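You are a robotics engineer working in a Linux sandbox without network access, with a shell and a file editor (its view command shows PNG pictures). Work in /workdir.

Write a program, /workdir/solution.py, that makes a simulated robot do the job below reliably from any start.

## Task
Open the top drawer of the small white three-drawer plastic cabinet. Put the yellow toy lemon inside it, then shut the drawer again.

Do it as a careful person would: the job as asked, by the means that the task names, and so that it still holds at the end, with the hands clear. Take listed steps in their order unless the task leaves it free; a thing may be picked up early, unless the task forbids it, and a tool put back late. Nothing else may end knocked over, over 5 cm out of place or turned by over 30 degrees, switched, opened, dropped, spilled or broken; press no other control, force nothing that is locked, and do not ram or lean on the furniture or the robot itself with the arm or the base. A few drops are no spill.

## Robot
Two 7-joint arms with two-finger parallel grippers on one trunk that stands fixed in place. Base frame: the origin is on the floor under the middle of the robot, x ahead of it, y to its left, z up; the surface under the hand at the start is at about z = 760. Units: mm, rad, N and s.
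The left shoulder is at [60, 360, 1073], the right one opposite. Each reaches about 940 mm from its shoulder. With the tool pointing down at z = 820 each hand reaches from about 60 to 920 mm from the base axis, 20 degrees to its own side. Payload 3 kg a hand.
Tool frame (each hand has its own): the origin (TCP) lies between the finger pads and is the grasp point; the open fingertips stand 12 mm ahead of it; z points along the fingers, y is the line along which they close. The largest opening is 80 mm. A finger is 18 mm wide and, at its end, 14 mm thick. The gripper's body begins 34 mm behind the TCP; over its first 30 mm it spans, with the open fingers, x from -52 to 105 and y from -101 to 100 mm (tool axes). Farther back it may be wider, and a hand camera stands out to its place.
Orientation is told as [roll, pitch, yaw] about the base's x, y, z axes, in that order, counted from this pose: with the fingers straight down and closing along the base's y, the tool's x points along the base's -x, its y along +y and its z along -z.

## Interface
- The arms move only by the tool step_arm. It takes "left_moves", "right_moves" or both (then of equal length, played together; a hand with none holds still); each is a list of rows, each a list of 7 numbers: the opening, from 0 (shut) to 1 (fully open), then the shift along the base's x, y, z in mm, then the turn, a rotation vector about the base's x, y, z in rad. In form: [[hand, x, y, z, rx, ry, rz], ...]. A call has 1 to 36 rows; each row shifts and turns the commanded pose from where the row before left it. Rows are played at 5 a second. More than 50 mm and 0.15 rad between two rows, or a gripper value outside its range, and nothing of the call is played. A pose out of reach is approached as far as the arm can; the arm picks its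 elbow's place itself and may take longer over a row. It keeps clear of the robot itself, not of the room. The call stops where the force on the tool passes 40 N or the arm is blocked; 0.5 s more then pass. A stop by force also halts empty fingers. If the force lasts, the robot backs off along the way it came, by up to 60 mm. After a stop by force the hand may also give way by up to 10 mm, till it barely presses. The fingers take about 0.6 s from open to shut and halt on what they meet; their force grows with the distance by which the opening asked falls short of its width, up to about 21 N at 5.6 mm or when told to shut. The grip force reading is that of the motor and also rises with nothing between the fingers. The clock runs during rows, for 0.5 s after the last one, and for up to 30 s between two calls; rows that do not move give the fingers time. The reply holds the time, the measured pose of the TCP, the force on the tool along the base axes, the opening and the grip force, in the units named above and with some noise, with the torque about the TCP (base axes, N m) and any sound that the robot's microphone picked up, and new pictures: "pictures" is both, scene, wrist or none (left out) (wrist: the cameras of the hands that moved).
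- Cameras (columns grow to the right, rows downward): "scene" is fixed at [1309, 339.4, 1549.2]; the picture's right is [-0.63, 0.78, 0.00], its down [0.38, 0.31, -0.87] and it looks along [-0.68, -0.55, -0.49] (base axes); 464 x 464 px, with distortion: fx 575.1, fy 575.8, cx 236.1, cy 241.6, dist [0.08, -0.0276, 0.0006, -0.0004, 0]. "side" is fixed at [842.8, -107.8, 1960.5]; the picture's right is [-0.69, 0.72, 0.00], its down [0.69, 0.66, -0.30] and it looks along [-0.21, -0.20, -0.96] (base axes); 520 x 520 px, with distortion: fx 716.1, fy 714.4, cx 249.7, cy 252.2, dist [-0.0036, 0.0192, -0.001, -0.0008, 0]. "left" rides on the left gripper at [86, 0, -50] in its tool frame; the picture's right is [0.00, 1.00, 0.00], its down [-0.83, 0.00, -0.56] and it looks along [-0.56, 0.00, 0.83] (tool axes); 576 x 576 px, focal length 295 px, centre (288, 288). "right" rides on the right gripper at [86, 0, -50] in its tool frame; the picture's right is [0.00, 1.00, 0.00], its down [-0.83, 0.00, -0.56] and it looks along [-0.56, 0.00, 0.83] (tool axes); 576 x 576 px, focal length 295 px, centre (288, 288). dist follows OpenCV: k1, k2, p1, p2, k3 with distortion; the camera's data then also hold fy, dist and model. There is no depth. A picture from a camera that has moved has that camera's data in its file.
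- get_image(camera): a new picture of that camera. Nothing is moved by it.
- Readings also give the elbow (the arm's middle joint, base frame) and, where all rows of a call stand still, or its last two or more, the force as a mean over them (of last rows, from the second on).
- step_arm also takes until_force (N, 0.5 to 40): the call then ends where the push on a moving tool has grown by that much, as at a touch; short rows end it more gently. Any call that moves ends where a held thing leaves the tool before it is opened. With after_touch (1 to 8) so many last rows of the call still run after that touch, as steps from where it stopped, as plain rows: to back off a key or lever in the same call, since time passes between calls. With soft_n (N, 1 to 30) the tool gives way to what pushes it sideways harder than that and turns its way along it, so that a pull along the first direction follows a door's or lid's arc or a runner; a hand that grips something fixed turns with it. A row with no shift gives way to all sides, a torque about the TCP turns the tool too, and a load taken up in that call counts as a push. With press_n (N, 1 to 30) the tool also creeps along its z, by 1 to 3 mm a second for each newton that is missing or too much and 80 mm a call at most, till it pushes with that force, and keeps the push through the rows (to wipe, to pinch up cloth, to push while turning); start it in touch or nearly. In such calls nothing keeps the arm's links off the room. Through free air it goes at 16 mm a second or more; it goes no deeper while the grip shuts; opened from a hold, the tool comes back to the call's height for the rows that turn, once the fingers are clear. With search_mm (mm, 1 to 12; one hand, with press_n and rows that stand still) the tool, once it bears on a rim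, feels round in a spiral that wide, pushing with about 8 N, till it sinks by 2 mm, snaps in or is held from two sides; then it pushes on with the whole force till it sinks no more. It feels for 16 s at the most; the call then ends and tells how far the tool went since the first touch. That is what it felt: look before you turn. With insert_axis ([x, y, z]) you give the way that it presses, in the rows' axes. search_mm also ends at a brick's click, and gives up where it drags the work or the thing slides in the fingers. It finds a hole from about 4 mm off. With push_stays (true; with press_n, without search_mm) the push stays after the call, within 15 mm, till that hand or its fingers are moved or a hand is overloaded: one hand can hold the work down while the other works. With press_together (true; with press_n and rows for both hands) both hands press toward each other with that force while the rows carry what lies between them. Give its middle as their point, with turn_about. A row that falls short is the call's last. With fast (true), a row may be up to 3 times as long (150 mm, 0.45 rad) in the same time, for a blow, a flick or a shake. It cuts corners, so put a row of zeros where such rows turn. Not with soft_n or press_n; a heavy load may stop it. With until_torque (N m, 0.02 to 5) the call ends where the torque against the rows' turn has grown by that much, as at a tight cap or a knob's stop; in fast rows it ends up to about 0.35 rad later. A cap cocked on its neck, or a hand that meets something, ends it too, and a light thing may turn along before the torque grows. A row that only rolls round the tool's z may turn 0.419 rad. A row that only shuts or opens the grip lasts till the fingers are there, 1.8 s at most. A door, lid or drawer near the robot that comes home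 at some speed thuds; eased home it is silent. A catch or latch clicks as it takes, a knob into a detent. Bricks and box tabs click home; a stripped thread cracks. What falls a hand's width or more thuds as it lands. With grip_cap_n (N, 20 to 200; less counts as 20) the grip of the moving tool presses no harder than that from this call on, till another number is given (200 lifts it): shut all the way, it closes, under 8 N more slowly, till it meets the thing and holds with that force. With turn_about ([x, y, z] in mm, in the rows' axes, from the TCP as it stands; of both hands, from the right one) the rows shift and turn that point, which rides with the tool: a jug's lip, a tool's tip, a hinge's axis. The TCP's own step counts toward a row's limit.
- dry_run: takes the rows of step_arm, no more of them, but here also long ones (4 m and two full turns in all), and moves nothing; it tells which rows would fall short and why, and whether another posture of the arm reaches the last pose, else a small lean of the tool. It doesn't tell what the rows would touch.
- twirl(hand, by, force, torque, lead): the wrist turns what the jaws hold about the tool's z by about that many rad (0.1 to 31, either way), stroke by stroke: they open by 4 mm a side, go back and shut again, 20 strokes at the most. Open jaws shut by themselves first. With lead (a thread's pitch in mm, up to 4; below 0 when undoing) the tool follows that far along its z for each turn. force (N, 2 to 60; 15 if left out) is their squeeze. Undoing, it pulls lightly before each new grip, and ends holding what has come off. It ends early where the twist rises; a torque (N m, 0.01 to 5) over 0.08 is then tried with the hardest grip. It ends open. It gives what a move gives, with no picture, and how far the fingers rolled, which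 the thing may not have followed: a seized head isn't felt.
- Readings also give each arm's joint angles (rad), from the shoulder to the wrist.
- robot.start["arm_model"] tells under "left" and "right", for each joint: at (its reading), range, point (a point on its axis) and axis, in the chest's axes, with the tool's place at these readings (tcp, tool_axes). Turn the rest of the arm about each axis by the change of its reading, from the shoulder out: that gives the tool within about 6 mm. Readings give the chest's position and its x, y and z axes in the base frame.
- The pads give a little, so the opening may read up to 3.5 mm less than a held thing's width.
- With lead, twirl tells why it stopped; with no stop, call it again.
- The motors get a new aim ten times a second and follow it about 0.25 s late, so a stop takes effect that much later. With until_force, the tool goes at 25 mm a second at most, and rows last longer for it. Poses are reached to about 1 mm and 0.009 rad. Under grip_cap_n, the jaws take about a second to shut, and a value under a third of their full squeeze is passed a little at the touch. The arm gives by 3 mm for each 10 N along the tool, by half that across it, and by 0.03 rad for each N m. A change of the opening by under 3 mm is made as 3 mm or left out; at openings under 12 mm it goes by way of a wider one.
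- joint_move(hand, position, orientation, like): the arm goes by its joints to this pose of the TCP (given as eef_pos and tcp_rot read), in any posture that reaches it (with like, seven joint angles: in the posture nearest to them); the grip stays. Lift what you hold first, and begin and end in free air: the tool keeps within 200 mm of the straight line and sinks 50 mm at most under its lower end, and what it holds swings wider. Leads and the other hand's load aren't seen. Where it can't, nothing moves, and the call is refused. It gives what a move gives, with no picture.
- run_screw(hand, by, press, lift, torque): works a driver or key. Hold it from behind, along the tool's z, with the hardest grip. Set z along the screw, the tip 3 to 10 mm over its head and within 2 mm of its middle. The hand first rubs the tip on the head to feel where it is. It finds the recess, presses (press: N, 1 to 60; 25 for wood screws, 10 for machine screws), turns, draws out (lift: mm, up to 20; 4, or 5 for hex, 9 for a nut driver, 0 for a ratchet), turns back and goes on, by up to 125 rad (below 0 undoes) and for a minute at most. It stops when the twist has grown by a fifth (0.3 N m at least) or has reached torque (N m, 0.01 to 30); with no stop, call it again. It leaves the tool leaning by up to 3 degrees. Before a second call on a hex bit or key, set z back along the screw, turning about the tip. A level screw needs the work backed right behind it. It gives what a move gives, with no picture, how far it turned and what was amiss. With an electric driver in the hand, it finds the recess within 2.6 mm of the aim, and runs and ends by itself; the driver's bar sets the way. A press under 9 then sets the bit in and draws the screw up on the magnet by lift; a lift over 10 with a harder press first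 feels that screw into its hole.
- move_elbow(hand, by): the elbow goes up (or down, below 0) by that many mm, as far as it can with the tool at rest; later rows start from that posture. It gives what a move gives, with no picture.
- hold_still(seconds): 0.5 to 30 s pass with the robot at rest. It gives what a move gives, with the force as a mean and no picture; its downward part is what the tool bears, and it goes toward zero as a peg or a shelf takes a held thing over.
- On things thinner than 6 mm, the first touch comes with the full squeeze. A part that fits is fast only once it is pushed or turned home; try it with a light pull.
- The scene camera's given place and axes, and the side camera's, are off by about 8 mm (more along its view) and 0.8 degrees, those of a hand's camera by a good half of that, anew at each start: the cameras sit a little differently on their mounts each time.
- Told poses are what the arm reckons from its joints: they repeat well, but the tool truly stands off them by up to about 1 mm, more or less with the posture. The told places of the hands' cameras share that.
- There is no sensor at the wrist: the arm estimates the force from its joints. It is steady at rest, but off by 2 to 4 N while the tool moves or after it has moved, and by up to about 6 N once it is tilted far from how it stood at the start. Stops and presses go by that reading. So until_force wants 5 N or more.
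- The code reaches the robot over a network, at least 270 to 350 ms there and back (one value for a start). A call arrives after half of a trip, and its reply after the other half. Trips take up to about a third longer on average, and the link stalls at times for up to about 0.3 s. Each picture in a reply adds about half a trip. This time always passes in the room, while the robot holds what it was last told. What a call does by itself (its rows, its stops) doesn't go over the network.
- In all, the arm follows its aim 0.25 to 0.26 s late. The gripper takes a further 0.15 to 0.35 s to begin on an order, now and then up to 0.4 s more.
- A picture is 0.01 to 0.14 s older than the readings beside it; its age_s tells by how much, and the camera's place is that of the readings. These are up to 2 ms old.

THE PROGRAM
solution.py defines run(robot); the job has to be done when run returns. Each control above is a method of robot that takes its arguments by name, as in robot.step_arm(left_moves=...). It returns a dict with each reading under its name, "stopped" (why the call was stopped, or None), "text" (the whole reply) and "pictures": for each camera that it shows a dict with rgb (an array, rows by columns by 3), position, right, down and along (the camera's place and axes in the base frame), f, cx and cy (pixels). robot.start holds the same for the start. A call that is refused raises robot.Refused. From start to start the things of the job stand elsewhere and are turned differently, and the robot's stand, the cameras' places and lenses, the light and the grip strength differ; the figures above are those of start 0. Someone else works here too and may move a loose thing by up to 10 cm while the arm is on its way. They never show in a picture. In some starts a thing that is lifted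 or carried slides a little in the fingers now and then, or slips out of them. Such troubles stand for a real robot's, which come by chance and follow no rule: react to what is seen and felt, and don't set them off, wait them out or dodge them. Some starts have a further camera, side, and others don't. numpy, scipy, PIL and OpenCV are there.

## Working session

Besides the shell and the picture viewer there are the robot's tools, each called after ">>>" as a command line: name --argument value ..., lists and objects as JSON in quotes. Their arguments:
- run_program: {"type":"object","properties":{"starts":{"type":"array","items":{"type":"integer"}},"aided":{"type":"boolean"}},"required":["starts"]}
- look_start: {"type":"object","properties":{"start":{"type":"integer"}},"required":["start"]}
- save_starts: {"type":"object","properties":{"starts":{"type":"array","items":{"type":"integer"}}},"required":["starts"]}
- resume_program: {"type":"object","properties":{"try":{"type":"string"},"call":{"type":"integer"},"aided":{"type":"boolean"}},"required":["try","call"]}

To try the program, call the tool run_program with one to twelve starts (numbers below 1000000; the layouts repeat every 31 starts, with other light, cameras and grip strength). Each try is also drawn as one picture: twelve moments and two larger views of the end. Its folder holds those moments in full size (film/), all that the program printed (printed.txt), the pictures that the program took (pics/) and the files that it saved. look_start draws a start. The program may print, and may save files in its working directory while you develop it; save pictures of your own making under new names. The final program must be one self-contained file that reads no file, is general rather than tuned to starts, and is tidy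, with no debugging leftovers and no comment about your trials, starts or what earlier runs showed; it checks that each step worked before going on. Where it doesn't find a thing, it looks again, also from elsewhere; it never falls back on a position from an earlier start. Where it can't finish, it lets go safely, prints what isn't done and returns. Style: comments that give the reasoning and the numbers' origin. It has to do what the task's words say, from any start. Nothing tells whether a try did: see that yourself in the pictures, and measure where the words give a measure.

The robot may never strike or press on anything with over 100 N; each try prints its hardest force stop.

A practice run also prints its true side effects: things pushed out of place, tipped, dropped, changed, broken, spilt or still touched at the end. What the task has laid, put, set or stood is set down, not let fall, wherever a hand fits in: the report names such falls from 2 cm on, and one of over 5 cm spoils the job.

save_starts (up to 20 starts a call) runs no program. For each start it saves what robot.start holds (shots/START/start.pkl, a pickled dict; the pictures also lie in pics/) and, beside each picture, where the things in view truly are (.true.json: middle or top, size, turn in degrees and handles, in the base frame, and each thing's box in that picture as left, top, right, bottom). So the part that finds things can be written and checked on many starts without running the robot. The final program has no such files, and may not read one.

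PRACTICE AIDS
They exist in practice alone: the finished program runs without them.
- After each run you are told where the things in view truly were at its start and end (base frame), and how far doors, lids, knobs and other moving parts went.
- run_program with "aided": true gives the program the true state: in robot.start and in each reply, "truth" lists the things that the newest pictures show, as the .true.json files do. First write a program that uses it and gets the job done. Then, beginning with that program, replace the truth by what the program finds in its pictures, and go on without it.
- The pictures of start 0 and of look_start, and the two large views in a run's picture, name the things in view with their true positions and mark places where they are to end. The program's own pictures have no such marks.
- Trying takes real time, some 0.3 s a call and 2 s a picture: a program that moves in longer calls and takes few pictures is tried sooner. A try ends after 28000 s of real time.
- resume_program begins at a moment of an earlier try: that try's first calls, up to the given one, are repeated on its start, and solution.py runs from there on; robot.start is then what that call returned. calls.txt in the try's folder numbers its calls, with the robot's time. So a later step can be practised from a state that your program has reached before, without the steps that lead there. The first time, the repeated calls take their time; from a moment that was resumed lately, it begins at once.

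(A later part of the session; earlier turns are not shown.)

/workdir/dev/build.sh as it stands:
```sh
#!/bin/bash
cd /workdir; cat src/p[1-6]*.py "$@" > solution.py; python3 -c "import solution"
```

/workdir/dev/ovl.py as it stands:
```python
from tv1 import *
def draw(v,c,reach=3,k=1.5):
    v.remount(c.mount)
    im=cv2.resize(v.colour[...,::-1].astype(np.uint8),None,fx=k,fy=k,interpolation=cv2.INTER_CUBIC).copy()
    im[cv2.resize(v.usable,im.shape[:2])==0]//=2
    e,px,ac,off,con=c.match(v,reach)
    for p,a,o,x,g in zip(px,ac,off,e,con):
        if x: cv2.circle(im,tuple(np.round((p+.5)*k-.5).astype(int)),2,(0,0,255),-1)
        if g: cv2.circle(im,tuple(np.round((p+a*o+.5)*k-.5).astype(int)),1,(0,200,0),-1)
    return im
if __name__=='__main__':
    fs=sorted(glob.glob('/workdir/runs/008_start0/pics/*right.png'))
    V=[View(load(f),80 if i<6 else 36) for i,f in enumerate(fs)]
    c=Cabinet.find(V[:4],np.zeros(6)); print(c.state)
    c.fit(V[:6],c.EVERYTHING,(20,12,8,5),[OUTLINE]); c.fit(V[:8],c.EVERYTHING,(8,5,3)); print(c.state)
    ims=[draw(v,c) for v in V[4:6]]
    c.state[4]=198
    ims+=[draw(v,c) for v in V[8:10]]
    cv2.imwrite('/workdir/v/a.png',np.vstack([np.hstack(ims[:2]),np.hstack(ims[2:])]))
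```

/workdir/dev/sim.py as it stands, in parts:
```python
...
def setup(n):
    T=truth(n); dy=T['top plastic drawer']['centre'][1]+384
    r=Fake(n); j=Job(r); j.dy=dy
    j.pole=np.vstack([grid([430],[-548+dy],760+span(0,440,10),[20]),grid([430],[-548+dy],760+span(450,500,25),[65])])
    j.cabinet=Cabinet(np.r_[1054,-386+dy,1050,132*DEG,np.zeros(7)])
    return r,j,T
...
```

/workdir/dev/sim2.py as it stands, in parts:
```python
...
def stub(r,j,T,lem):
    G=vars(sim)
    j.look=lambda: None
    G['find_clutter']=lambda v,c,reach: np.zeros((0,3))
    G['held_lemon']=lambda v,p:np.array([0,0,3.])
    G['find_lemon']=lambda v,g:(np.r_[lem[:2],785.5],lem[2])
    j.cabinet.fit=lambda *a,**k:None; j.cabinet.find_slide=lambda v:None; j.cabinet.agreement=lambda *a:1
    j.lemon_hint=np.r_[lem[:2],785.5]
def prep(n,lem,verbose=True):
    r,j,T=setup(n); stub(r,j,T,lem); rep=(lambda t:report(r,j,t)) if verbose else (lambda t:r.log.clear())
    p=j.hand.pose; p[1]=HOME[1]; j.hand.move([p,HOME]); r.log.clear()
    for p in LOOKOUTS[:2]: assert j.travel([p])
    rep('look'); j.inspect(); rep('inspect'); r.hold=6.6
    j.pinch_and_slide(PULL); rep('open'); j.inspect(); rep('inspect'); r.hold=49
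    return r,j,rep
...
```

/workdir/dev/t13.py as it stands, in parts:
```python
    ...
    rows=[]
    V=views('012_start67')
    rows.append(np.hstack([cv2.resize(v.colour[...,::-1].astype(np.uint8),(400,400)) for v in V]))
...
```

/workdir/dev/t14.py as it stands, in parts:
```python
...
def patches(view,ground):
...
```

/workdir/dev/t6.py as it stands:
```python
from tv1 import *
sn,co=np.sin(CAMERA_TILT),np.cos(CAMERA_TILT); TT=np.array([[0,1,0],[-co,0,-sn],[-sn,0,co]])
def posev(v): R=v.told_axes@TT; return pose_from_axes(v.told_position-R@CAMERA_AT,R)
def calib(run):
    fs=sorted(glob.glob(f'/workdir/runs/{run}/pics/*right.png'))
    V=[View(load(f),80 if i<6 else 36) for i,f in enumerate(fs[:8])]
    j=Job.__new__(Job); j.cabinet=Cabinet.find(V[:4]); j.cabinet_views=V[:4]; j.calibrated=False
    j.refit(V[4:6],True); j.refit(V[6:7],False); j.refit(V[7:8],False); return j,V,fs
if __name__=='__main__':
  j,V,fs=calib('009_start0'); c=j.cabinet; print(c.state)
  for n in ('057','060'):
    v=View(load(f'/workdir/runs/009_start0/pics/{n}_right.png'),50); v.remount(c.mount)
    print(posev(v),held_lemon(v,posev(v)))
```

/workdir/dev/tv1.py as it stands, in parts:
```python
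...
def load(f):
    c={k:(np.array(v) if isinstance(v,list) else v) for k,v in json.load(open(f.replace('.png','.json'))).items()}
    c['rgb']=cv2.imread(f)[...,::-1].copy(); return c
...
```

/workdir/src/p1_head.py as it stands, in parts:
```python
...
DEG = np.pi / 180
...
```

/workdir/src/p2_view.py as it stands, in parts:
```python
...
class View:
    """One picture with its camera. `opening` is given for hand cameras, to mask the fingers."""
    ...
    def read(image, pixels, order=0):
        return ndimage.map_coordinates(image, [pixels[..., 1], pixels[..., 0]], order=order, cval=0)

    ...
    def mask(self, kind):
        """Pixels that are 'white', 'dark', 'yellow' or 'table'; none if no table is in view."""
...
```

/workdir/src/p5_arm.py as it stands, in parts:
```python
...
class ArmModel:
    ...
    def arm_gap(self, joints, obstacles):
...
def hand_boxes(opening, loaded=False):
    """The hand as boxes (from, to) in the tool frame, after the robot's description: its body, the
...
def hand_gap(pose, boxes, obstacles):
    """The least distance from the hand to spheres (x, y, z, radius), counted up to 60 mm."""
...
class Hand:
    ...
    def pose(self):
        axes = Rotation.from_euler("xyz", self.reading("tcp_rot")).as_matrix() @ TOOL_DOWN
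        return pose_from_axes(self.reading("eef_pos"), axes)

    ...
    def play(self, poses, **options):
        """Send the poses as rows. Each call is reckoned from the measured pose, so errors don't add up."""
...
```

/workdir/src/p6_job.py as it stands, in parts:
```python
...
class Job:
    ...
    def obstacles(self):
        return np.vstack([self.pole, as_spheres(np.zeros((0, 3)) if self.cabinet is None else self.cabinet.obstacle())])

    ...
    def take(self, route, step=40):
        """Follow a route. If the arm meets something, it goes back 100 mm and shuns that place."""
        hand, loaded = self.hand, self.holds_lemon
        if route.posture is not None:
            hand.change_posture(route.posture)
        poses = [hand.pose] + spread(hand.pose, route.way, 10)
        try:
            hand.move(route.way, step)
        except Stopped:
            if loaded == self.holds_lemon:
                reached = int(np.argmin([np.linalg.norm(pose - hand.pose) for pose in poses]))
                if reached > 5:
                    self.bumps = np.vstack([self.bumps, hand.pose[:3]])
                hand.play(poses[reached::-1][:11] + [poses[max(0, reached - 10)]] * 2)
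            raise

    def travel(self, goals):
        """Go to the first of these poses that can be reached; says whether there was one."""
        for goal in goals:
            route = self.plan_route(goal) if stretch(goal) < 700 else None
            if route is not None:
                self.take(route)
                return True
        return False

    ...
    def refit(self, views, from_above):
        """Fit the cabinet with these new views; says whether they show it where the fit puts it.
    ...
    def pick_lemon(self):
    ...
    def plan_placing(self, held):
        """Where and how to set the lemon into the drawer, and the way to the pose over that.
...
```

```bash
cd /workdir && python3 - <<'E'
p='src/p6_job.py'; s=open(p).read()
old=s[s.index("                reached = int(np.argmin"):s.index("            raise\n\n    def travel")]
new='''                reached = int(np.argmin([np.linalg.norm(pose - hand.pose) for pose in poses]))
                retreat = poses[reached::-1][:11]
                if np.linalg.norm(retreat[-1][:3] - hand.pose[:3]) > 50:
                    self.bumps = np.vstack([self.bumps, hand.pose[:3]])
                hand.play(retreat + retreat[-1:] * 2)
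'''
s=s.replace(old,new); open(p,'w').write(s)
s=open('dev/sim.py').read().replace("np.zeros(7)","np.zeros(8)"); open('dev/sim.py','w').write(s)
s=open('dev/sim2.py').read().replace("j.cabinet.fit=lambda *a,**k:None; j.cabinet.find_slide=lambda v:None; j.cabinet.agreement=lambda *a:1","j.refit=lambda *a,**k:True; r.get_image=None"); open('dev/sim2.py','w').write(s)
E
cat > dev/sim3.py <<'E'
from sim2 import *
from multiprocessing import Pool
import copy
N=int(sys.argv[1]); base=None
def one(a):
    global base
    lem=np.r_[a[0],a[1],a[2]*DEG]
    if base is None: r,j,rep=prep(N,lem,False); base=(r,j,dict(r.st))
    r,j,st=base; r.st=dict(st); j.hand.reply=r.st; j.hand.asked=36; r.log.clear(); stub(r,j,None,lem); j.lemon_hints=lambda:[j.lemon_hint]
    if np.hypot(lem[0]-430,lem[1]+548-j.dy)<66: return a,'  .  ',0
    t=time.time()
    try:
        j.pick_lemon()
        g=j.hand.pose; lean=np.linalg.norm(g[3:5])/DEG
        O=j.obstacles(); B=hand_boxes(72); room=min(min(j.arm.arm_gap(q,O),hand_gap(p,B,O)) for p,q,m in r.log)
        try: j.plan_placing(np.array([0,0,3.]))
        except Setback: return a,'NOPLC',time.time()-t
        return a,'%2.0f/%2.0f'%(lean,room),time.time()-t
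    except OutOfReach: return a,' OUT ',time.time()-t
    except Setback as e: return a,'NOSEE',time.time()-t
if __name__=='__main__':
    dy=setup(N)[1].dy
    xs=np.arange(400,761,60); ys=np.arange(-540,-339,40).tolist()+[-260,-160,-60,40]; ys=[y+dy for y in ys]
    jobs=[(x,y,w) for x in xs for y in ys for w in (0,45,90,135)]
    with Pool(2) as p: R=p.map(one,jobs,chunksize=4)
    D={a:t for a,t,_ in R}; print('dy',dy,'max time',max(r[2] for r in R))
    for y in ys:
        print('%5d'%y,' | '.join(' '.join(D[(x,y,w)] for w in (0,45,90,135)) for x in xs))
    print(xs)
E
cd dev && time timeout 570 python3 sim3.py 29
```

```text
real	9m30.013s
user	0m0.549s
sys	0m0.066s
```

```bash
cd /workdir/dev && pkill -f sim3.py; export OMP_NUM_THREADS=1 OPENBLAS_NUM_THREADS=1; cat > t17.py <<'E'
import sys; sys.argv=['x','29']
from sim3 import *
for a in [(520,-330,0),(460,-410,45),(400,-410,0),(520,-490,90),(760,-210,0),(700,-490,0)]:
    t=time.time(); print(one(a),time.time()-t,flush=True)
E
timeout 400 python3 t17.py
```

```text
((520, -330, 0), ' 0/16', 3.5156593322753906) 3.9646263122558594
((460, -410, 45), '20/ 9', 7.222906112670898) 7.222985744476318
((400, -410, 0), '10/15', 10.356831312179565) 10.356920957565308
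((520, -490, 90), '42/ 3', 7.942982912063599) 7.943091154098511
((760, -210, 0), '42/16', 6.913156509399414) 6.913246154785156
((700, -490, 0), '10/ 2', 4.714727401733398) 4.714829206466675
```

```bash
cd /workdir/dev && sed -i 's/xs=np.arange(400,761,60); ys=.*; ys=\[y+dy/xs=np.arange(420,761,65); ys=[-540,-500,-460,-400,-300,-200,-60]; ys=[y+dy/' sim3.py && (OMP_NUM_THREADS=1 OPENBLAS_NUM_THREADS=1 nohup python3 sim3.py 29 > map29.txt 2>&1 &); cd .. && dev/build.sh dev/dbg.py
```

```text
(no output)
```

>>> run_program --starts '[67,76,77,78,79,81]'

```text
start 67: the program ran to its end; ended at 224 s after 76 calls; force stops 0; side effects: none; picture: runs/013_start67/film.png
truly, at the start (base frame, mm): top plastic drawer middle [1052.0, -334.0, 976.0], slid to 0.0 (shut 0.0, open 210.0); toy lemon middle [522.0, -378.0, 785.0], turned -114.0 degrees; side camera cable middle [407.0, -578.0, 922.0]; memory stick middle [339.0, -429.0, 839.0], turned -90.0 degrees; recorder cable plug middle [334.0, -489.0, 839.0], turned -90.0 degrees; toy eggplant middle [572.0, -47.0, 776.0], turned -81.0 degrees; recorder power switch middle [279.0, -429.0, 824.0], turned to -11.0 degrees (shut -11.0, open 11.0); toy carrot middle [636.0, -128.0, 780.0], turned -20.0 degrees; small screwdriver middle [736.0, -2.0, 767.0], turned -43.0 degrees; camera recorder middle [305.0, -495.0, 791.0], turned -90.0 degrees
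truly, at the end (base frame, mm): top plastic drawer middle [1050.0, -332.0, 976.0], slid to 1.4 (shut 0.0, open 210.0); toy lemon middle [950.0, -323.0, 988.0], turned 31.0 degrees; top plastic drawer inside top [1018.0, -297.0, 963.0], turned -138.0 degrees; tilt lock knob middle [413.0, -485.0, 1233.0], turned to 0.0 degrees (shut 0.0, open 90.0); side depth camera middle [441.0, -487.0, 1262.0], turned to 27.0 degrees (shut 0.0, open 55.0); camera pan head middle [423.0, -502.0, 1215.0], turned to -0.0 degrees (shut 0.0, open 35.0); side camera plug middle [466.0, -512.0, 1231.0], turned -90.0 degrees; pan lock knob middle [430.0, -523.0, 1212.0], turned to 0.0 degrees (shut 0.0, open 90.0)
truly, parts that move: top plastic drawer slides from 0 (shut) to 210 (open) mm: 0 at the start, 0 to 198 on the way, 1.4 at the end; recorder power switch turns from -11 (shut) to 11 (open) degrees: -11 at the start, -11 to -11 on the way, -11 at the end; middle plastic drawer slides from 0 (shut) to 210 (open) mm: 0 at the start, 0 to 0 on the way, 0 at the end; bottom plastic drawer slides from 0 (shut) to 210 (open) mm: 0 at the start, 0 to 0 on the way, 0 at the end; record button slides from 0 (shut) to 2 (open) mm: -0 at the start, -0 to -0 on the way, -0 at the end; tilt lock knob turns from 0 (shut) to 90 (open) degrees: 0 at the start, 0 to 0 on the way, 0 at the end; side depth camera turns from 0 (shut) to 55 (open) degrees: 27 at the start, 27 to 27 on the way, 27 at the end; camera pan head turns from 0 (shut) to 35 (open) degrees: -0 at the start, -0 to -0 on the way, -0 at the end
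The top drawer is 195.6 mm out.
The lemon lies in the drawer.
The top drawer is 0.5 mm out.
Done: the lemon is in the top drawer and the drawer is shut.

start 76: the program ran to its end; ended at 821 s after 336 calls; force stops 0; side effects: none; picture: runs/013_start76/film.png
truly, at the start (base frame, mm): top plastic drawer middle [1052.0, -334.0, 976.0], slid to 0.0 (shut 0.0, open 210.0); toy lemon middle [599.0, -317.0, 785.0], turned -164.0 degrees; top plastic drawer inside top [1020.0, -298.0, 963.0], turned -138.0 degrees; camera pan head middle [423.0, -502.0, 1215.0], turned to -0.0 degrees (shut 0.0, open 35.0); side depth camera middle [441.0, -487.0, 1262.0], turned to 27.0 degrees (shut 0.0, open 55.0); pan lock knob middle [430.0, -523.0, 1212.0], turned to 0.0 degrees (shut 0.0, open 90.0); side camera plug middle [466.0, -512.0, 1231.0], turned -90.0 degrees; memory stick middle [339.0, -429.0, 839.0], turned -90.0 degrees; side camera cable middle [407.0, -578.0, 922.0]; recorder power switch middle [279.0, -429.0, 824.0], turned to -11.0 degrees (shut -11.0, open 11.0); recorder cable plug middle [334.0, -489.0, 839.0], turned -90.0 degrees; small screwdriver middle [736.0, -2.0, 767.0], turned -43.0 degrees; toy eggplant middle [572.0, -47.0, 776.0], turned -81.0 degrees; marker middle [841.0, 95.0, 769.0], turned -7.0 degrees; camera recorder middle [305.0, -495.0, 791.0], turned -90.0 degrees; flat wooden bar middle [830.0, 26.0, 767.0], turned -63.0 degrees
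truly, at the end (base frame, mm): top plastic drawer middle [920.0, -186.0, 976.0], slid to 197.5 (shut 0.0, open 210.0); toy lemon middle [820.0, -177.0, 988.0], turned -140.0 degrees; top plastic drawer inside top [888.0, -151.0, 963.0], turned -138.0 degrees; side depth camera middle [441.0, -487.0, 1262.0], turned to 27.0 degrees (shut 0.0, open 55.0); camera pan head middle [423.0, -502.0, 1215.0], turned to -0.0 degrees (shut 0.0, open 35.0); side camera plug middle [466.0, -512.0, 1231.0], turned -90.0 degrees; pan lock knob middle [430.0, -523.0, 1212.0], turned to 0.0 degrees (shut 0.0, open 90.0)
truly, parts that move: top plastic drawer slides from 0 (shut) to 210 (open) mm: 0 at the start, 0 to 197.5 on the way, 197.5 at the end; camera pan head turns from 0 (shut) to 35 (open) degrees: -0 at the start, -0 to -0 on the way, -0 at the end; side depth camera turns from 0 (shut) to 55 (open) degrees: 27 at the start, 27 to 27 on the way, 27 at the end; pan lock knob turns from 0 (shut) to 90 (open) degrees: 0 at the start, 0 to 0 on the way, 0 at the end; recorder power switch turns from -11 (shut) to 11 (open) degrees: -11 at the start, -11 to -11 on the way, -11 at the end; record button slides from 0 (shut) to 2 (open) mm: -0 at the start, -0 to -0 on the way, -0 at the end; middle plastic drawer slides from 0 (shut) to 210 (open) mm: 0 at the start, 0 to 0 on the way, 0 at the end; bottom plastic drawer slides from 0 (shut) to 210 (open) mm: 0 at the start, 0 to 0 on the way, 0 at the end
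The top drawer is 195.9 mm out.
Fetching the lemon: the lemon was not found on the table.
Fetching the lemon: the lemon was not found on the table.
Fetching the lemon: the lemon was not found on the table.
Fetching the lemon: the lemon was not found on the table.
Fetching the lemon: the lemon was not found on the table.
Fetching the lemon: the lemon was not found on the table.
Fetching the lemon: the lemon was not found on the table.
Giving up: the lemon is not in the drawer after eight attempts. Not done: put the lemon into it, shut the drawer.

start 77: the program ran to its end; ended at 303 s after 109 calls; force stops 0; side effects: none; picture: runs/013_start77/film.png
truly, at the start (base frame, mm): top plastic drawer middle [1052.0, -284.0, 976.0], slid to 0.0 (shut 0.0, open 210.0); toy lemon middle [645.0, -262.0, 785.0], turned 65.0 degrees; side depth camera middle [441.0, -437.0, 1262.0], turned to 27.0 degrees (shut 0.0, open 55.0); tilt lock knob middle [413.0, -435.0, 1233.0], turned to 0.0 degrees (shut 0.0, open 90.0); side camera plug middle [466.0, -462.0, 1231.0], turned -90.0 degrees; camera pan head middle [423.0, -452.0, 1215.0], turned to -0.0 degrees (shut 0.0, open 35.0); pan lock knob middle [430.0, -473.0, 1212.0], turned to 0.0 degrees (shut 0.0, open 90.0); side camera cable middle [407.0, -528.0, 922.0]; memory stick middle [339.0, -379.0, 839.0], turned -90.0 degrees
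truly, at the end (base frame, mm): top plastic drawer middle [920.0, -136.0, 976.0], slid to 197.1 (shut 0.0, open 210.0); toy lemon middle [827.0, -130.0, 988.0], turned 42.0 degrees; top plastic drawer inside top [888.0, -101.0, 963.0], turned -138.0 degrees; tilt lock knob middle [413.0, -435.0, 1233.0], turned to 0.0 degrees (shut 0.0, open 90.0); side depth camera middle [441.0, -437.0, 1262.0], turned to 27.0 degrees (shut 0.0, open 55.0); camera pan head middle [423.0, -452.0, 1215.0], turned to -0.0 degrees (shut 0.0, open 35.0); side camera plug middle [466.0, -462.0, 1231.0], turned -90.0 degrees; pan lock knob middle [430.0, -473.0, 1212.0], turned to 0.0 degrees (shut 0.0, open 90.0)
truly, parts that move: top plastic drawer slides from 0 (shut) to 210 (open) mm: 0 at the start, 0 to 197.1 on the way, 197.1 at the end; side depth camera turns from 0 (shut) to 55 (open) degrees: 27 at the start, 27 to 27 on the way, 27 at the end; tilt lock knob turns from 0 (shut) to 90 (open) degrees: 0 at the start, 0 to 0 on the way, 0 at the end; camera pan head turns from 0 (shut) to 35 (open) degrees: -0 at the start, -0 to -0 on the way, -0 at the end; pan lock knob turns from 0 (shut) to 90 (open) degrees: 0 at the start, 0 to 0 on the way, 0 at the end; middle plastic drawer slides from 0 (shut) to 210 (open) mm: 0 at the start, 0 to 0 on the way, 0 at the end; bottom plastic drawer slides from 0 (shut) to 210 (open) mm: 0 at the start, 0 to 0 on the way, 0 at the end; recorder power switch turns from -11 (shut) to 11 (open) degrees: -11 at the start, -11 to -11 on the way, -11 at the end
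The top drawer is 195.7 mm out.
The lemon lies in the drawer.
Moving the drawer: the cabinet is not where it was measured.
The top drawer is 195.8 mm out.
Moving the drawer: the cabinet is not where it was measured.
The top drawer is 195.6 mm out.
Moving the drawer: the cabinet is not where it was measured.
The top drawer is 195.6 mm out.
Moving the drawer: the cabinet is not where it was measured.
The top drawer is 195.6 mm out.
Giving up: the drawer did not go where it should. Not done: shut the drawer.

start 78: the program ran to its end; ended at 218 s after 72 calls; force stops 0; side effects: none; picture: runs/013_start78/film.png
truly, at the start (base frame, mm): top plastic drawer middle [1052.0, -334.0, 976.0], slid to 0.0 (shut 0.0, open 210.0); toy lemon middle [613.0, -368.0, 785.0], turned 14.0 degrees; top plastic drawer inside top [1020.0, -298.0, 963.0], turned -138.0 degrees; side camera cable middle [406.0, -578.0, 922.0]; memory stick middle [339.0, -429.0, 839.0], turned -90.0 degrees; recorder cable plug middle [334.0, -489.0, 839.0], turned -90.0 degrees; recorder power switch middle [279.0, -429.0, 824.0], turned to -11.0 degrees (shut -11.0, open 11.0); camera recorder middle [305.0, -495.0, 791.0], turned -90.0 degrees
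truly, at the end (base frame, mm): top plastic drawer middle [1051.0, -334.0, 976.0], slid to 0.0 (shut 0.0, open 210.0); toy lemon middle [952.0, -333.0, 988.0], turned 40.0 degrees; top plastic drawer inside top [1019.0, -298.0, 963.0], turned -138.0 degrees
truly, parts that move: top plastic drawer slides from 0 (shut) to 210 (open) mm: 0 at the start, 0 to 196.7 on the way, 0 at the end; recorder power switch turns from -11 (shut) to 11 (open) degrees: -11 at the start, -11 to -11 on the way, -11 at the end; middle plastic drawer slides from 0 (shut) to 210 (open) mm: 0 at the start, 0 to 0 on the way, 0 at the end; bottom plastic drawer slides from 0 (shut) to 210 (open) mm: 0 at the start, 0 to 0 on the way, 0 at the end
The top drawer is 195.1 mm out.
The lemon lies in the drawer.
The top drawer is 0.0 mm out.
Done: the lemon is in the top drawer and the drawer is shut.

start 79: the program ran to its end; ended at 186 s after 66 calls; force stops 0; side effects: none; picture: runs/013_start79/film.png
truly, at the start (base frame, mm): top plastic drawer middle [1052.0, -284.0, 976.0], slid to 0.0 (shut 0.0, open 210.0); toy lemon middle [641.0, -205.0, 785.0], turned -141.0 degrees; top plastic drawer inside top [1020.0, -248.0, 963.0], turned -138.0 degrees; side depth camera middle [441.0, -437.0, 1262.0], turned to 27.0 degrees (shut 0.0, open 55.0); side camera plug middle [466.0, -462.0, 1231.0], turned -90.0 degrees; camera pan head middle [423.0, -452.0, 1215.0], turned to -0.0 degrees (shut 0.0, open 35.0); pan lock knob middle [430.0, -473.0, 1212.0], turned to 0.0 degrees (shut 0.0, open 90.0); side camera cable middle [407.0, -528.0, 922.0]; memory stick middle [339.0, -379.0, 839.0], turned -90.0 degrees; recorder cable plug middle [334.0,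 -439.0, 839.0], turned -90.0 degrees; toy eggplant middle [572.0, 3.0, 776.0], turned -81.0 degrees; small screwdriver middle [736.0, 48.0, 767.0], turned -43.0 degrees; recorder power switch middle [279.0, -379.0, 824.0], turned to -11.0 degrees (shut -11.0, open 11.0)
truly, at the end (base frame, mm): top plastic drawer middle [1051.0, -283.0, 976.0], slid to 0.6 (shut 0.0, open 210.0); toy lemon middle [952.0, -274.0, 988.0], turned -140.0 degrees; top plastic drawer inside top [1019.0, -247.0, 963.0], turned -138.0 degrees; tilt lock knob middle [413.0, -435.0, 1233.0], turned to 0.0 degrees (shut 0.0, open 90.0); side depth camera middle [441.0, -437.0, 1262.0], turned to 27.0 degrees (shut 0.0, open 55.0); camera pan head middle [423.0, -452.0, 1215.0], turned to -0.0 degrees (shut 0.0, open 35.0); side camera plug middle [466.0, -462.0, 1231.0], turned -90.0 degrees; pan lock knob middle [430.0, -473.0, 1212.0], turned to 0.0 degrees (shut 0.0, open 90.0)
truly, parts that move: top plastic drawer slides from 0 (shut) to 210 (open) mm: 0 at the start, 0 to 196.3 on the way, 0.6 at the end; side depth camera turns from 0 (shut) to 55 (open) degrees: 27 at the start, 27 to 27 on the way, 27 at the end; camera pan head turns from 0 (shut) to 35 (open) degrees: -0 at the start, -0 to -0 on the way, -0 at the end; pan lock knob turns from 0 (shut) to 90 (open) degrees: 0 at the start, 0 to 0 on the way, 0 at the end; recorder power switch turns from -11 (shut) to 11 (open) degrees: -11 at the start, -11 to -11 on the way, -11 at the end; middle plastic drawer slides from 0 (shut) to 210 (open) mm: 0 at the start, 0 to 0.2 on the way, 0.2 at the end; bottom plastic drawer slides from 0 (shut) to 210 (open) mm: 0 at the start, 0 to 0 on the way, 0 at the end; tilt lock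 knob turns from 0 (shut) to 90 (open) degrees: 0 at the start, 0 to 0 on the way, 0 at the end
The top drawer is 194.1 mm out.
The lemon lies in the drawer.
The top drawer is 0.0 mm out.
Done: the lemon is in the top drawer and the drawer is shut.

start 81: the program ran to its end; ended at 192 s after 66 calls; force stops 0; side effects: none; picture: runs/013_start81/film.png
truly, at the start (base frame, mm): top plastic drawer middle [1052.0, -334.0, 976.0], slid to 0.0 (shut 0.0, open 210.0); toy lemon middle [518.0, -255.0, 785.0], turned 6.0 degrees; side camera plug middle [466.0, -512.0, 1231.0], turned -90.0 degrees; side depth camera middle [441.0, -487.0, 1262.0], turned to 27.0 degrees (shut 0.0, open 55.0); camera pan head middle [423.0, -502.0, 1215.0], turned to -0.0 degrees (shut 0.0, open 35.0); pan lock knob middle [430.0, -523.0, 1212.0], turned to 0.0 degrees (shut 0.0, open 90.0); side camera cable middle [407.0, -578.0, 922.0]; memory stick middle [339.0, -429.0, 839.0], turned -90.0 degrees; recorder cable plug middle [334.0, -489.0, 839.0], turned -90.0 degrees; toy eggplant middle [572.0, -47.0, 776.0], turned -81.0 degrees; small screwdriver middle [736.0, -2.0, 767.0], turned -43.0 degrees
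truly, at the end (base frame, mm): top plastic drawer middle [1052.0, -334.0, 976.0], slid to 0.3 (shut 0.0, open 210.0); toy lemon middle [953.0, -322.0, 988.0], turned 41.0 degrees; top plastic drawer inside top [1020.0, -298.0, 963.0], turned -138.0 degrees; tilt lock knob middle [413.0, -485.0, 1233.0], turned to 0.0 degrees (shut 0.0, open 90.0); side depth camera middle [441.0, -487.0, 1262.0], turned to 27.0 degrees (shut 0.0, open 55.0); camera pan head middle [423.0, -502.0, 1215.0], turned to -0.0 degrees (shut 0.0, open 35.0); side camera plug middle [466.0, -512.0, 1231.0], turned -90.0 degrees; pan lock knob middle [430.0, -523.0, 1212.0], turned to 0.0 degrees (shut 0.0, open 90.0)
truly, parts that move: top plastic drawer slides from 0 (shut) to 210 (open) mm: 0 at the start, 0 to 196.7 on the way, 0.3 at the end; side depth camera turns from 0 (shut) to 55 (open) degrees: 27 at the start, 27 to 27 on the way, 27 at the end; camera pan head turns from 0 (shut) to 35 (open) degrees: -0 at the start, -0 to -0 on the way, -0 at the end; pan lock knob turns from 0 (shut) to 90 (open) degrees: 0 at the start, 0 to 0 on the way, 0 at the end; middle plastic drawer slides from 0 (shut) to 210 (open) mm: 0 at the start, 0 to 0.1 on the way, 0.1 at the end; bottom plastic drawer slides from 0 (shut) to 210 (open) mm: 0 at the start, 0 to 0 on the way, 0 at the end; record button slides from 0 (shut) to 2 (open) mm: -0 at the start, -0 to -0 on the way, -0 at the end; tilt lock knob turns from 0 (shut) to 90 (open) degrees: 0 at the start, 0 to 0 on the way, 0 at the end
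The top drawer is 195.9 mm out.
The lemon lies in the drawer.
The top drawer is 0.0 mm out.
Done: the lemon is in the top drawer and the drawer is shut.
```

```bash
cd /workdir && sed -n '12,15p' runs/013_start76/dbg.txt | cut -c1-200; sed -n '12,22p' runs/013_start77/dbg.txt | cut -c1-200; cat > dev/t18.py <<'E'
from t6 import *
from ovl import draw
def fl(run): return sorted(glob.glob(f'/workdir/runs/{run}/pics/*right.png'))
if __name__=='__main__':
    j,V,fs=calib('013_start76'); c=j.cabinet
    W=[View(load(f),63) for f in fs[16:18]]; print(fs[16:18])
    r1=[v.colour[:400,90:490,::-1].astype(np.uint8) for v in W]+[np.dstack([v.mask('table')*90,v.usable*40,v.mask('yellow')*255])[:400,90:490] for v in W]
    j,V,fs=calib('013_start77'); c=j.cabinet; j.calibrated=True; c.state[4]=195; j.cabinet_views=[]
    W=[View(load(f),63) for f in fs[16:18]]; print(j.refit(W,True),fs[16:20])
    U=[View(load(f),36) for f in fs[18:20]]
    r2=[cv2.resize(draw(v,c),(800,800)) for v in U]
    cv2.imwrite('/workdir/v/a.png',np.vstack([np.hstack(r1),np.hstack(r2)]))
E
cd dev; python3 t18.py
```

```text
 L 598.5,-318.6,786,17; L 598.8,-318.6,786,16;  t108 grip 0 50.2 [ 599.  -319.2  788.4] [-1.4 -0.3  0.8]
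  held [-1.7 -0.4  4.8]
  place [272.9  66.  -87. ] [401.8   0.   13.6] gap 3.7 2 124 2.9s
  held [-2.9 -0.9  4.4]
 L 643.2,-261.8,786,65;  t89 posture [-46. -20.  65. 223.   9.  92.  22.] err [ 5.  1. -5.  0. -1. -0.  1.]
 L 642.8,-262.4,786,64;  grasp [ 642.8 -262.4  788.5] [ 0.   0.  63.7] 1 30 1.1s
  t96 posture [-120.  -40.  119.  218.   54.  105.  -87.] err [-2. -2.  1. -0.  2.  1. -2.]
 L 644.0,-261.9,786,65; L 644.3,-260.5,786,64;  t111 grip 0 49.8 [ 644.1 -260.1  788.4] [-0.8 -0.1  0.6]
  held [0.4 0.9 2.4]
  place [272.7  66.  -87. ] [401.9   5.   17.2] gap 11.0 2 95 1.1s
  t118 posture [-253.  -36.  269.  205.   22.   78. -109.] err [ 10.  -2. -11.  -0.   6.   1.  -4.]
  held [-0.4  0.6  2.5]
  t133 grip 63.0 62.7 [ 821.2 -125.  1001.8] [-0.9  0.3  0.2]
  t138 posture [-251.  -78.  255.  102.   44.  120.  -60.] err [ 4. -2. -8. -0.  7.  1. -2.]
  t146 posture [-207.  -57.  241.  111.   -6.  122.   91.] err [ 4. -3. -9. -1.  7.  1. -3.]
['/workdir/runs/013_start76/pics/068_right.png', '/workdir/runs/013_start76/pics/070_right.png']
True ['/workdir/runs/013_start77/pics/075_right.png', '/workdir/runs/013_start77/pics/078_right.png', '/workdir/runs/013_start77/pics/084_right.png', '/workdir/runs/013_start77/pics/086_right.png']
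```

View /workdir/v/a.png

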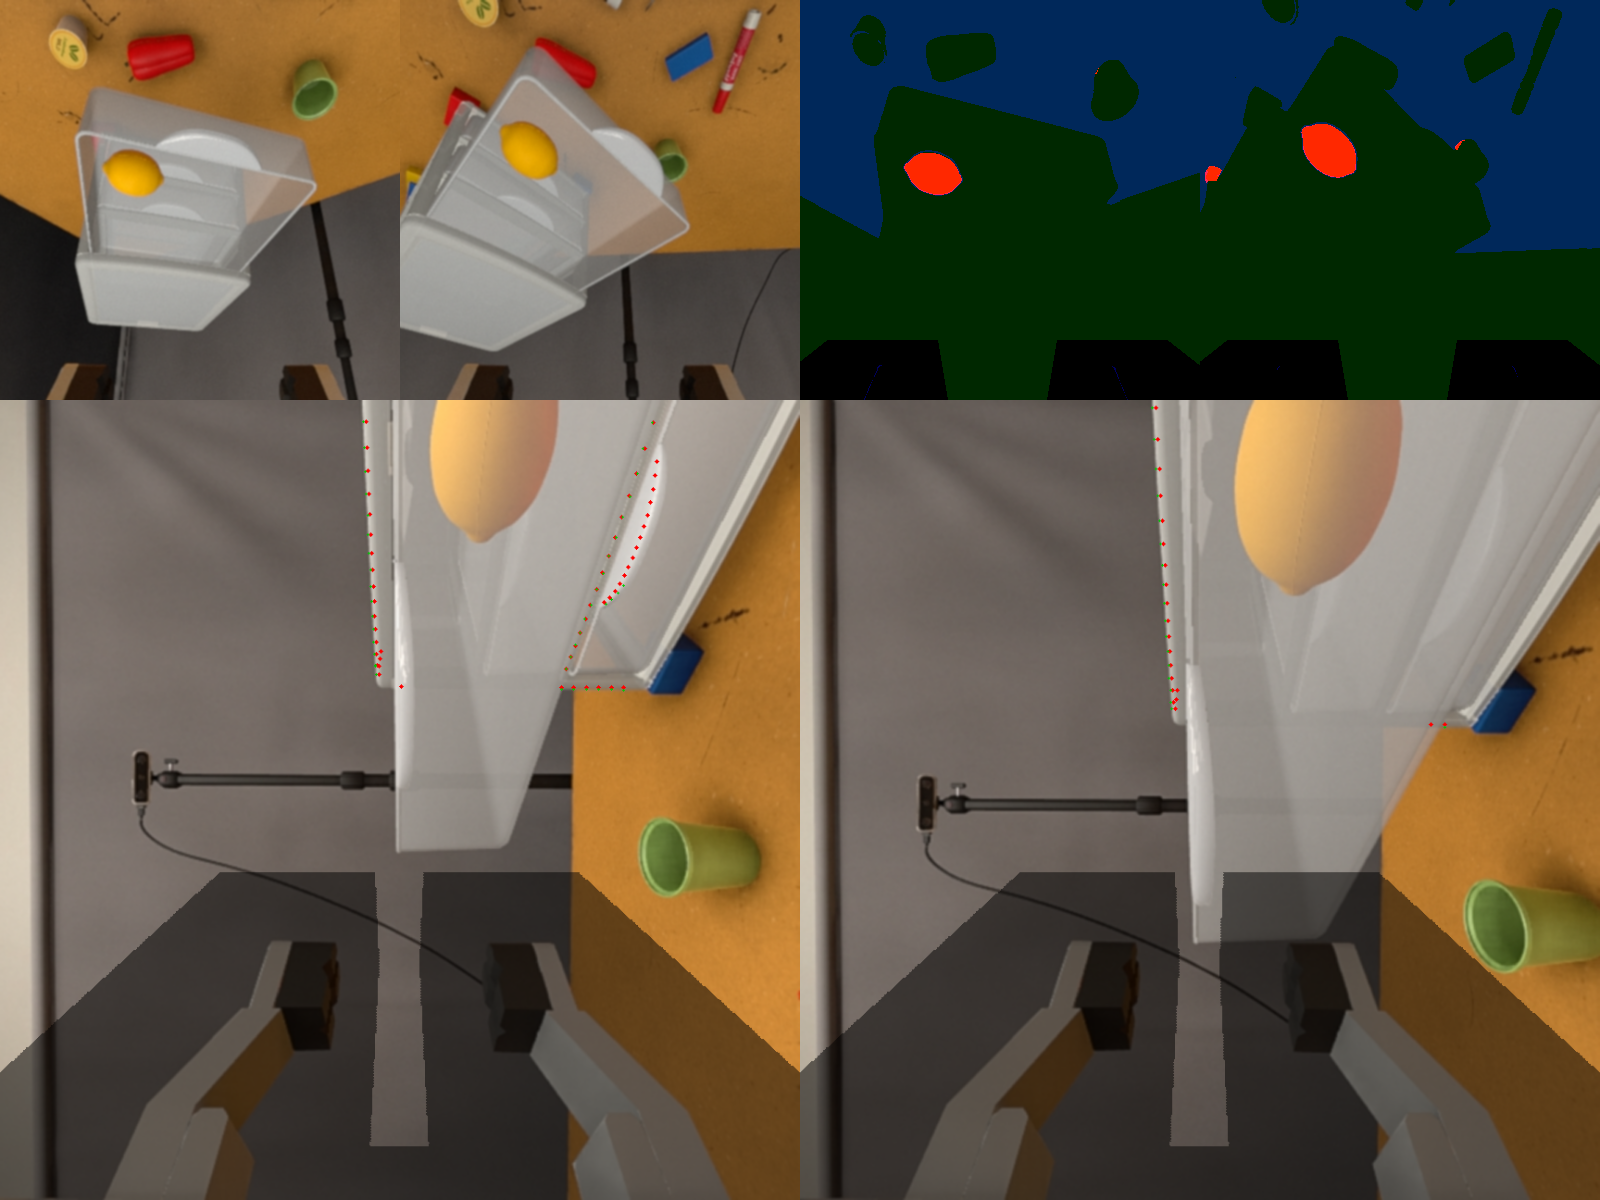

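```bash
cd /workdir && cat > dev/t19.py <<'E'
from t14 import *
import re
for r in sorted(glob.glob('/workdir/runs/01[123]_*')):
    if r.endswith(('012_start67','start64')): continue
    fs=sorted(glob.glob(r+'/pics/*right.png'))
    out=[]
    for f in fs[16:19]:
        v=View(load(f),63)
        if abs(v.position[2]-1250)>80: continue
        for p in patches(v,963):
            if p[-1]>700 and p[0]>780: out.append('(%.0f %.0f med %.2f p80 %.2f off %.1f)'%tuple(p[:5]))
    print(r[14:],*out)
E
cd dev; python3 t19.py; cat map29.txt
```

```text
011_start18 (814 -175 med 1.06 p80 2.90 off 3.8) (815 -176 med 1.08 p80 1.88 off 2.7)
011_start8 (819 -177 med 0.83 p80 1.19 off 1.5) (819 -178 med 0.55 p80 0.73 off 2.1)
011_start9 (821 -178 med 0.94 p80 2.44 off 3.4) (820 -178 med 0.94 p80 1.85 off 2.5)
012_start63 (810 -122 med 0.75 p80 1.10 off 1.4) (810 -124 med 0.61 p80 0.88 off 1.7)
012_start65 (828 -173 med 0.85 p80 1.90 off 2.3) (824 -171 med 0.80 p80 1.31 off 2.0)
012_start68 (823 -229 med 0.81 p80 5.98 off 7.2) (819 -224 med 1.68 p80 3.74 off 6.1)
012_start69 (830 -171 med 0.83 p80 1.75 off 2.5) (832 -171 med 0.84 p80 1.40 off 1.8)
012_start72 (832 -177 med 0.86 p80 2.13 off 3.1) (829 -172 med 0.87 p80 1.45 off 2.2)
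012_start73 (824 -176 med 0.70 p80 0.94 off 0.9) (822 -174 med 0.47 p80 0.68 off 1.3)
012_start74 (821 -128 med 0.88 p80 1.99 off 3.0) (820 -127 med 0.87 p80 1.42 off 1.9)
012_start75 (829 -165 med 0.78 p80 6.25 off 9.5) (829 -162 med 1.38 p80 5.06 off 7.3)
013_start67 (828 -178 med 0.91 p80 1.71 off 2.4) (824 -173 med 0.79 p80 1.28 off 2.3)
013_start76 (825 -179 med 1.08 p80 3.06 off 4.4) (824 -177 med 1.17 p80 2.35 off 3.1)
013_start77 (833 -129 med 0.80 p80 1.35 off 1.9) (830 -126 med 0.71 p80 1.10 off 1.6)
013_start78 (812 -175 med 0.81 p80 1.53 off 2.2) (809 -178 med 0.70 p80 1.01 off 1.8)
013_start79 (825 -129 med 0.97 p80 1.99 off 3.0) (825 -127 med 0.97 p80 1.69 off 2.3)
013_start81 (823 -191 med 0.76 p80 1.18 off 1.6) (828 -187 med 0.67 p80 0.90 off 1.9)
dy 50.0 max time 36.223987340927124
 -490   .     .     .     .   |   .     .     .     .   | 30/ 8 30/ 8 20/ 8 10/ 8 | 10/10 30/10 20/10 20/10 | 10/15 20/15 20/15 20/15 | 10/30 20/30 20/30 20/26
 -450   .     .     .     .   |  OUT   OUT  20/11  OUT  | 42/ 9 42/ 9 30/ 9  OUT  | 10/ 7 20/ 7 20/ 7 20/ 7 | 10/ 2 20/ 2 20/ 2 10/ 2 | 10/26 10/26 10/21 20/26
 -410  OUT  20/ 9 20/ 9 10/10 | 10/14 20/14 20/14 42/14 | 10/27 20/26 20/27 10/15 | 10/ 3 30/ 6 20/ 6 10/ 2 |  0/24 10/24 10/24 10/24 |  0/37  0/37  0/34  0/37
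 -350 10/10  0/10  0/10  0/10 | 20/18 20/18  0/18 10/18 |  0/ 7  0/ 7  0/ 7  0/ 7 |  0/11 20/11 20/11 20/11 | 10/32  0/32  0/32 10/32 |  0/28  0/48 10/23 20/23
 -250  0/37  0/37  0/37  0/37 |  0/38  0/38  0/38  0/38 |  0/60  0/60  0/60  0/60 |  0/60  0/60  0/53  0/46 | 10/43  0/31 10/22 10/14 | 20/34 20/31 10/ 7 42/27
 -150  0/60  0/60  0/60  0/60 |  0/60  0/60  0/60  0/60 |  0/60  0/60  0/60  0/60 |  0/60  0/46 20/27  0/52 | 20/56 20/41 42/30 20/45 | 42/ 3 42/ 2  OUT  42/ 6
  -10  0/60  0/60  0/60  0/60 |  0/60  0/60  0/60  0/60 |  0/60  0/60  0/60  0/60 |  0/60  0/60  0/60  0/60 |  0/27 10/28 10/25  0/34 | 20/40 10/ 9 10/23 10/48
[420 485 550 615 680 745]
```

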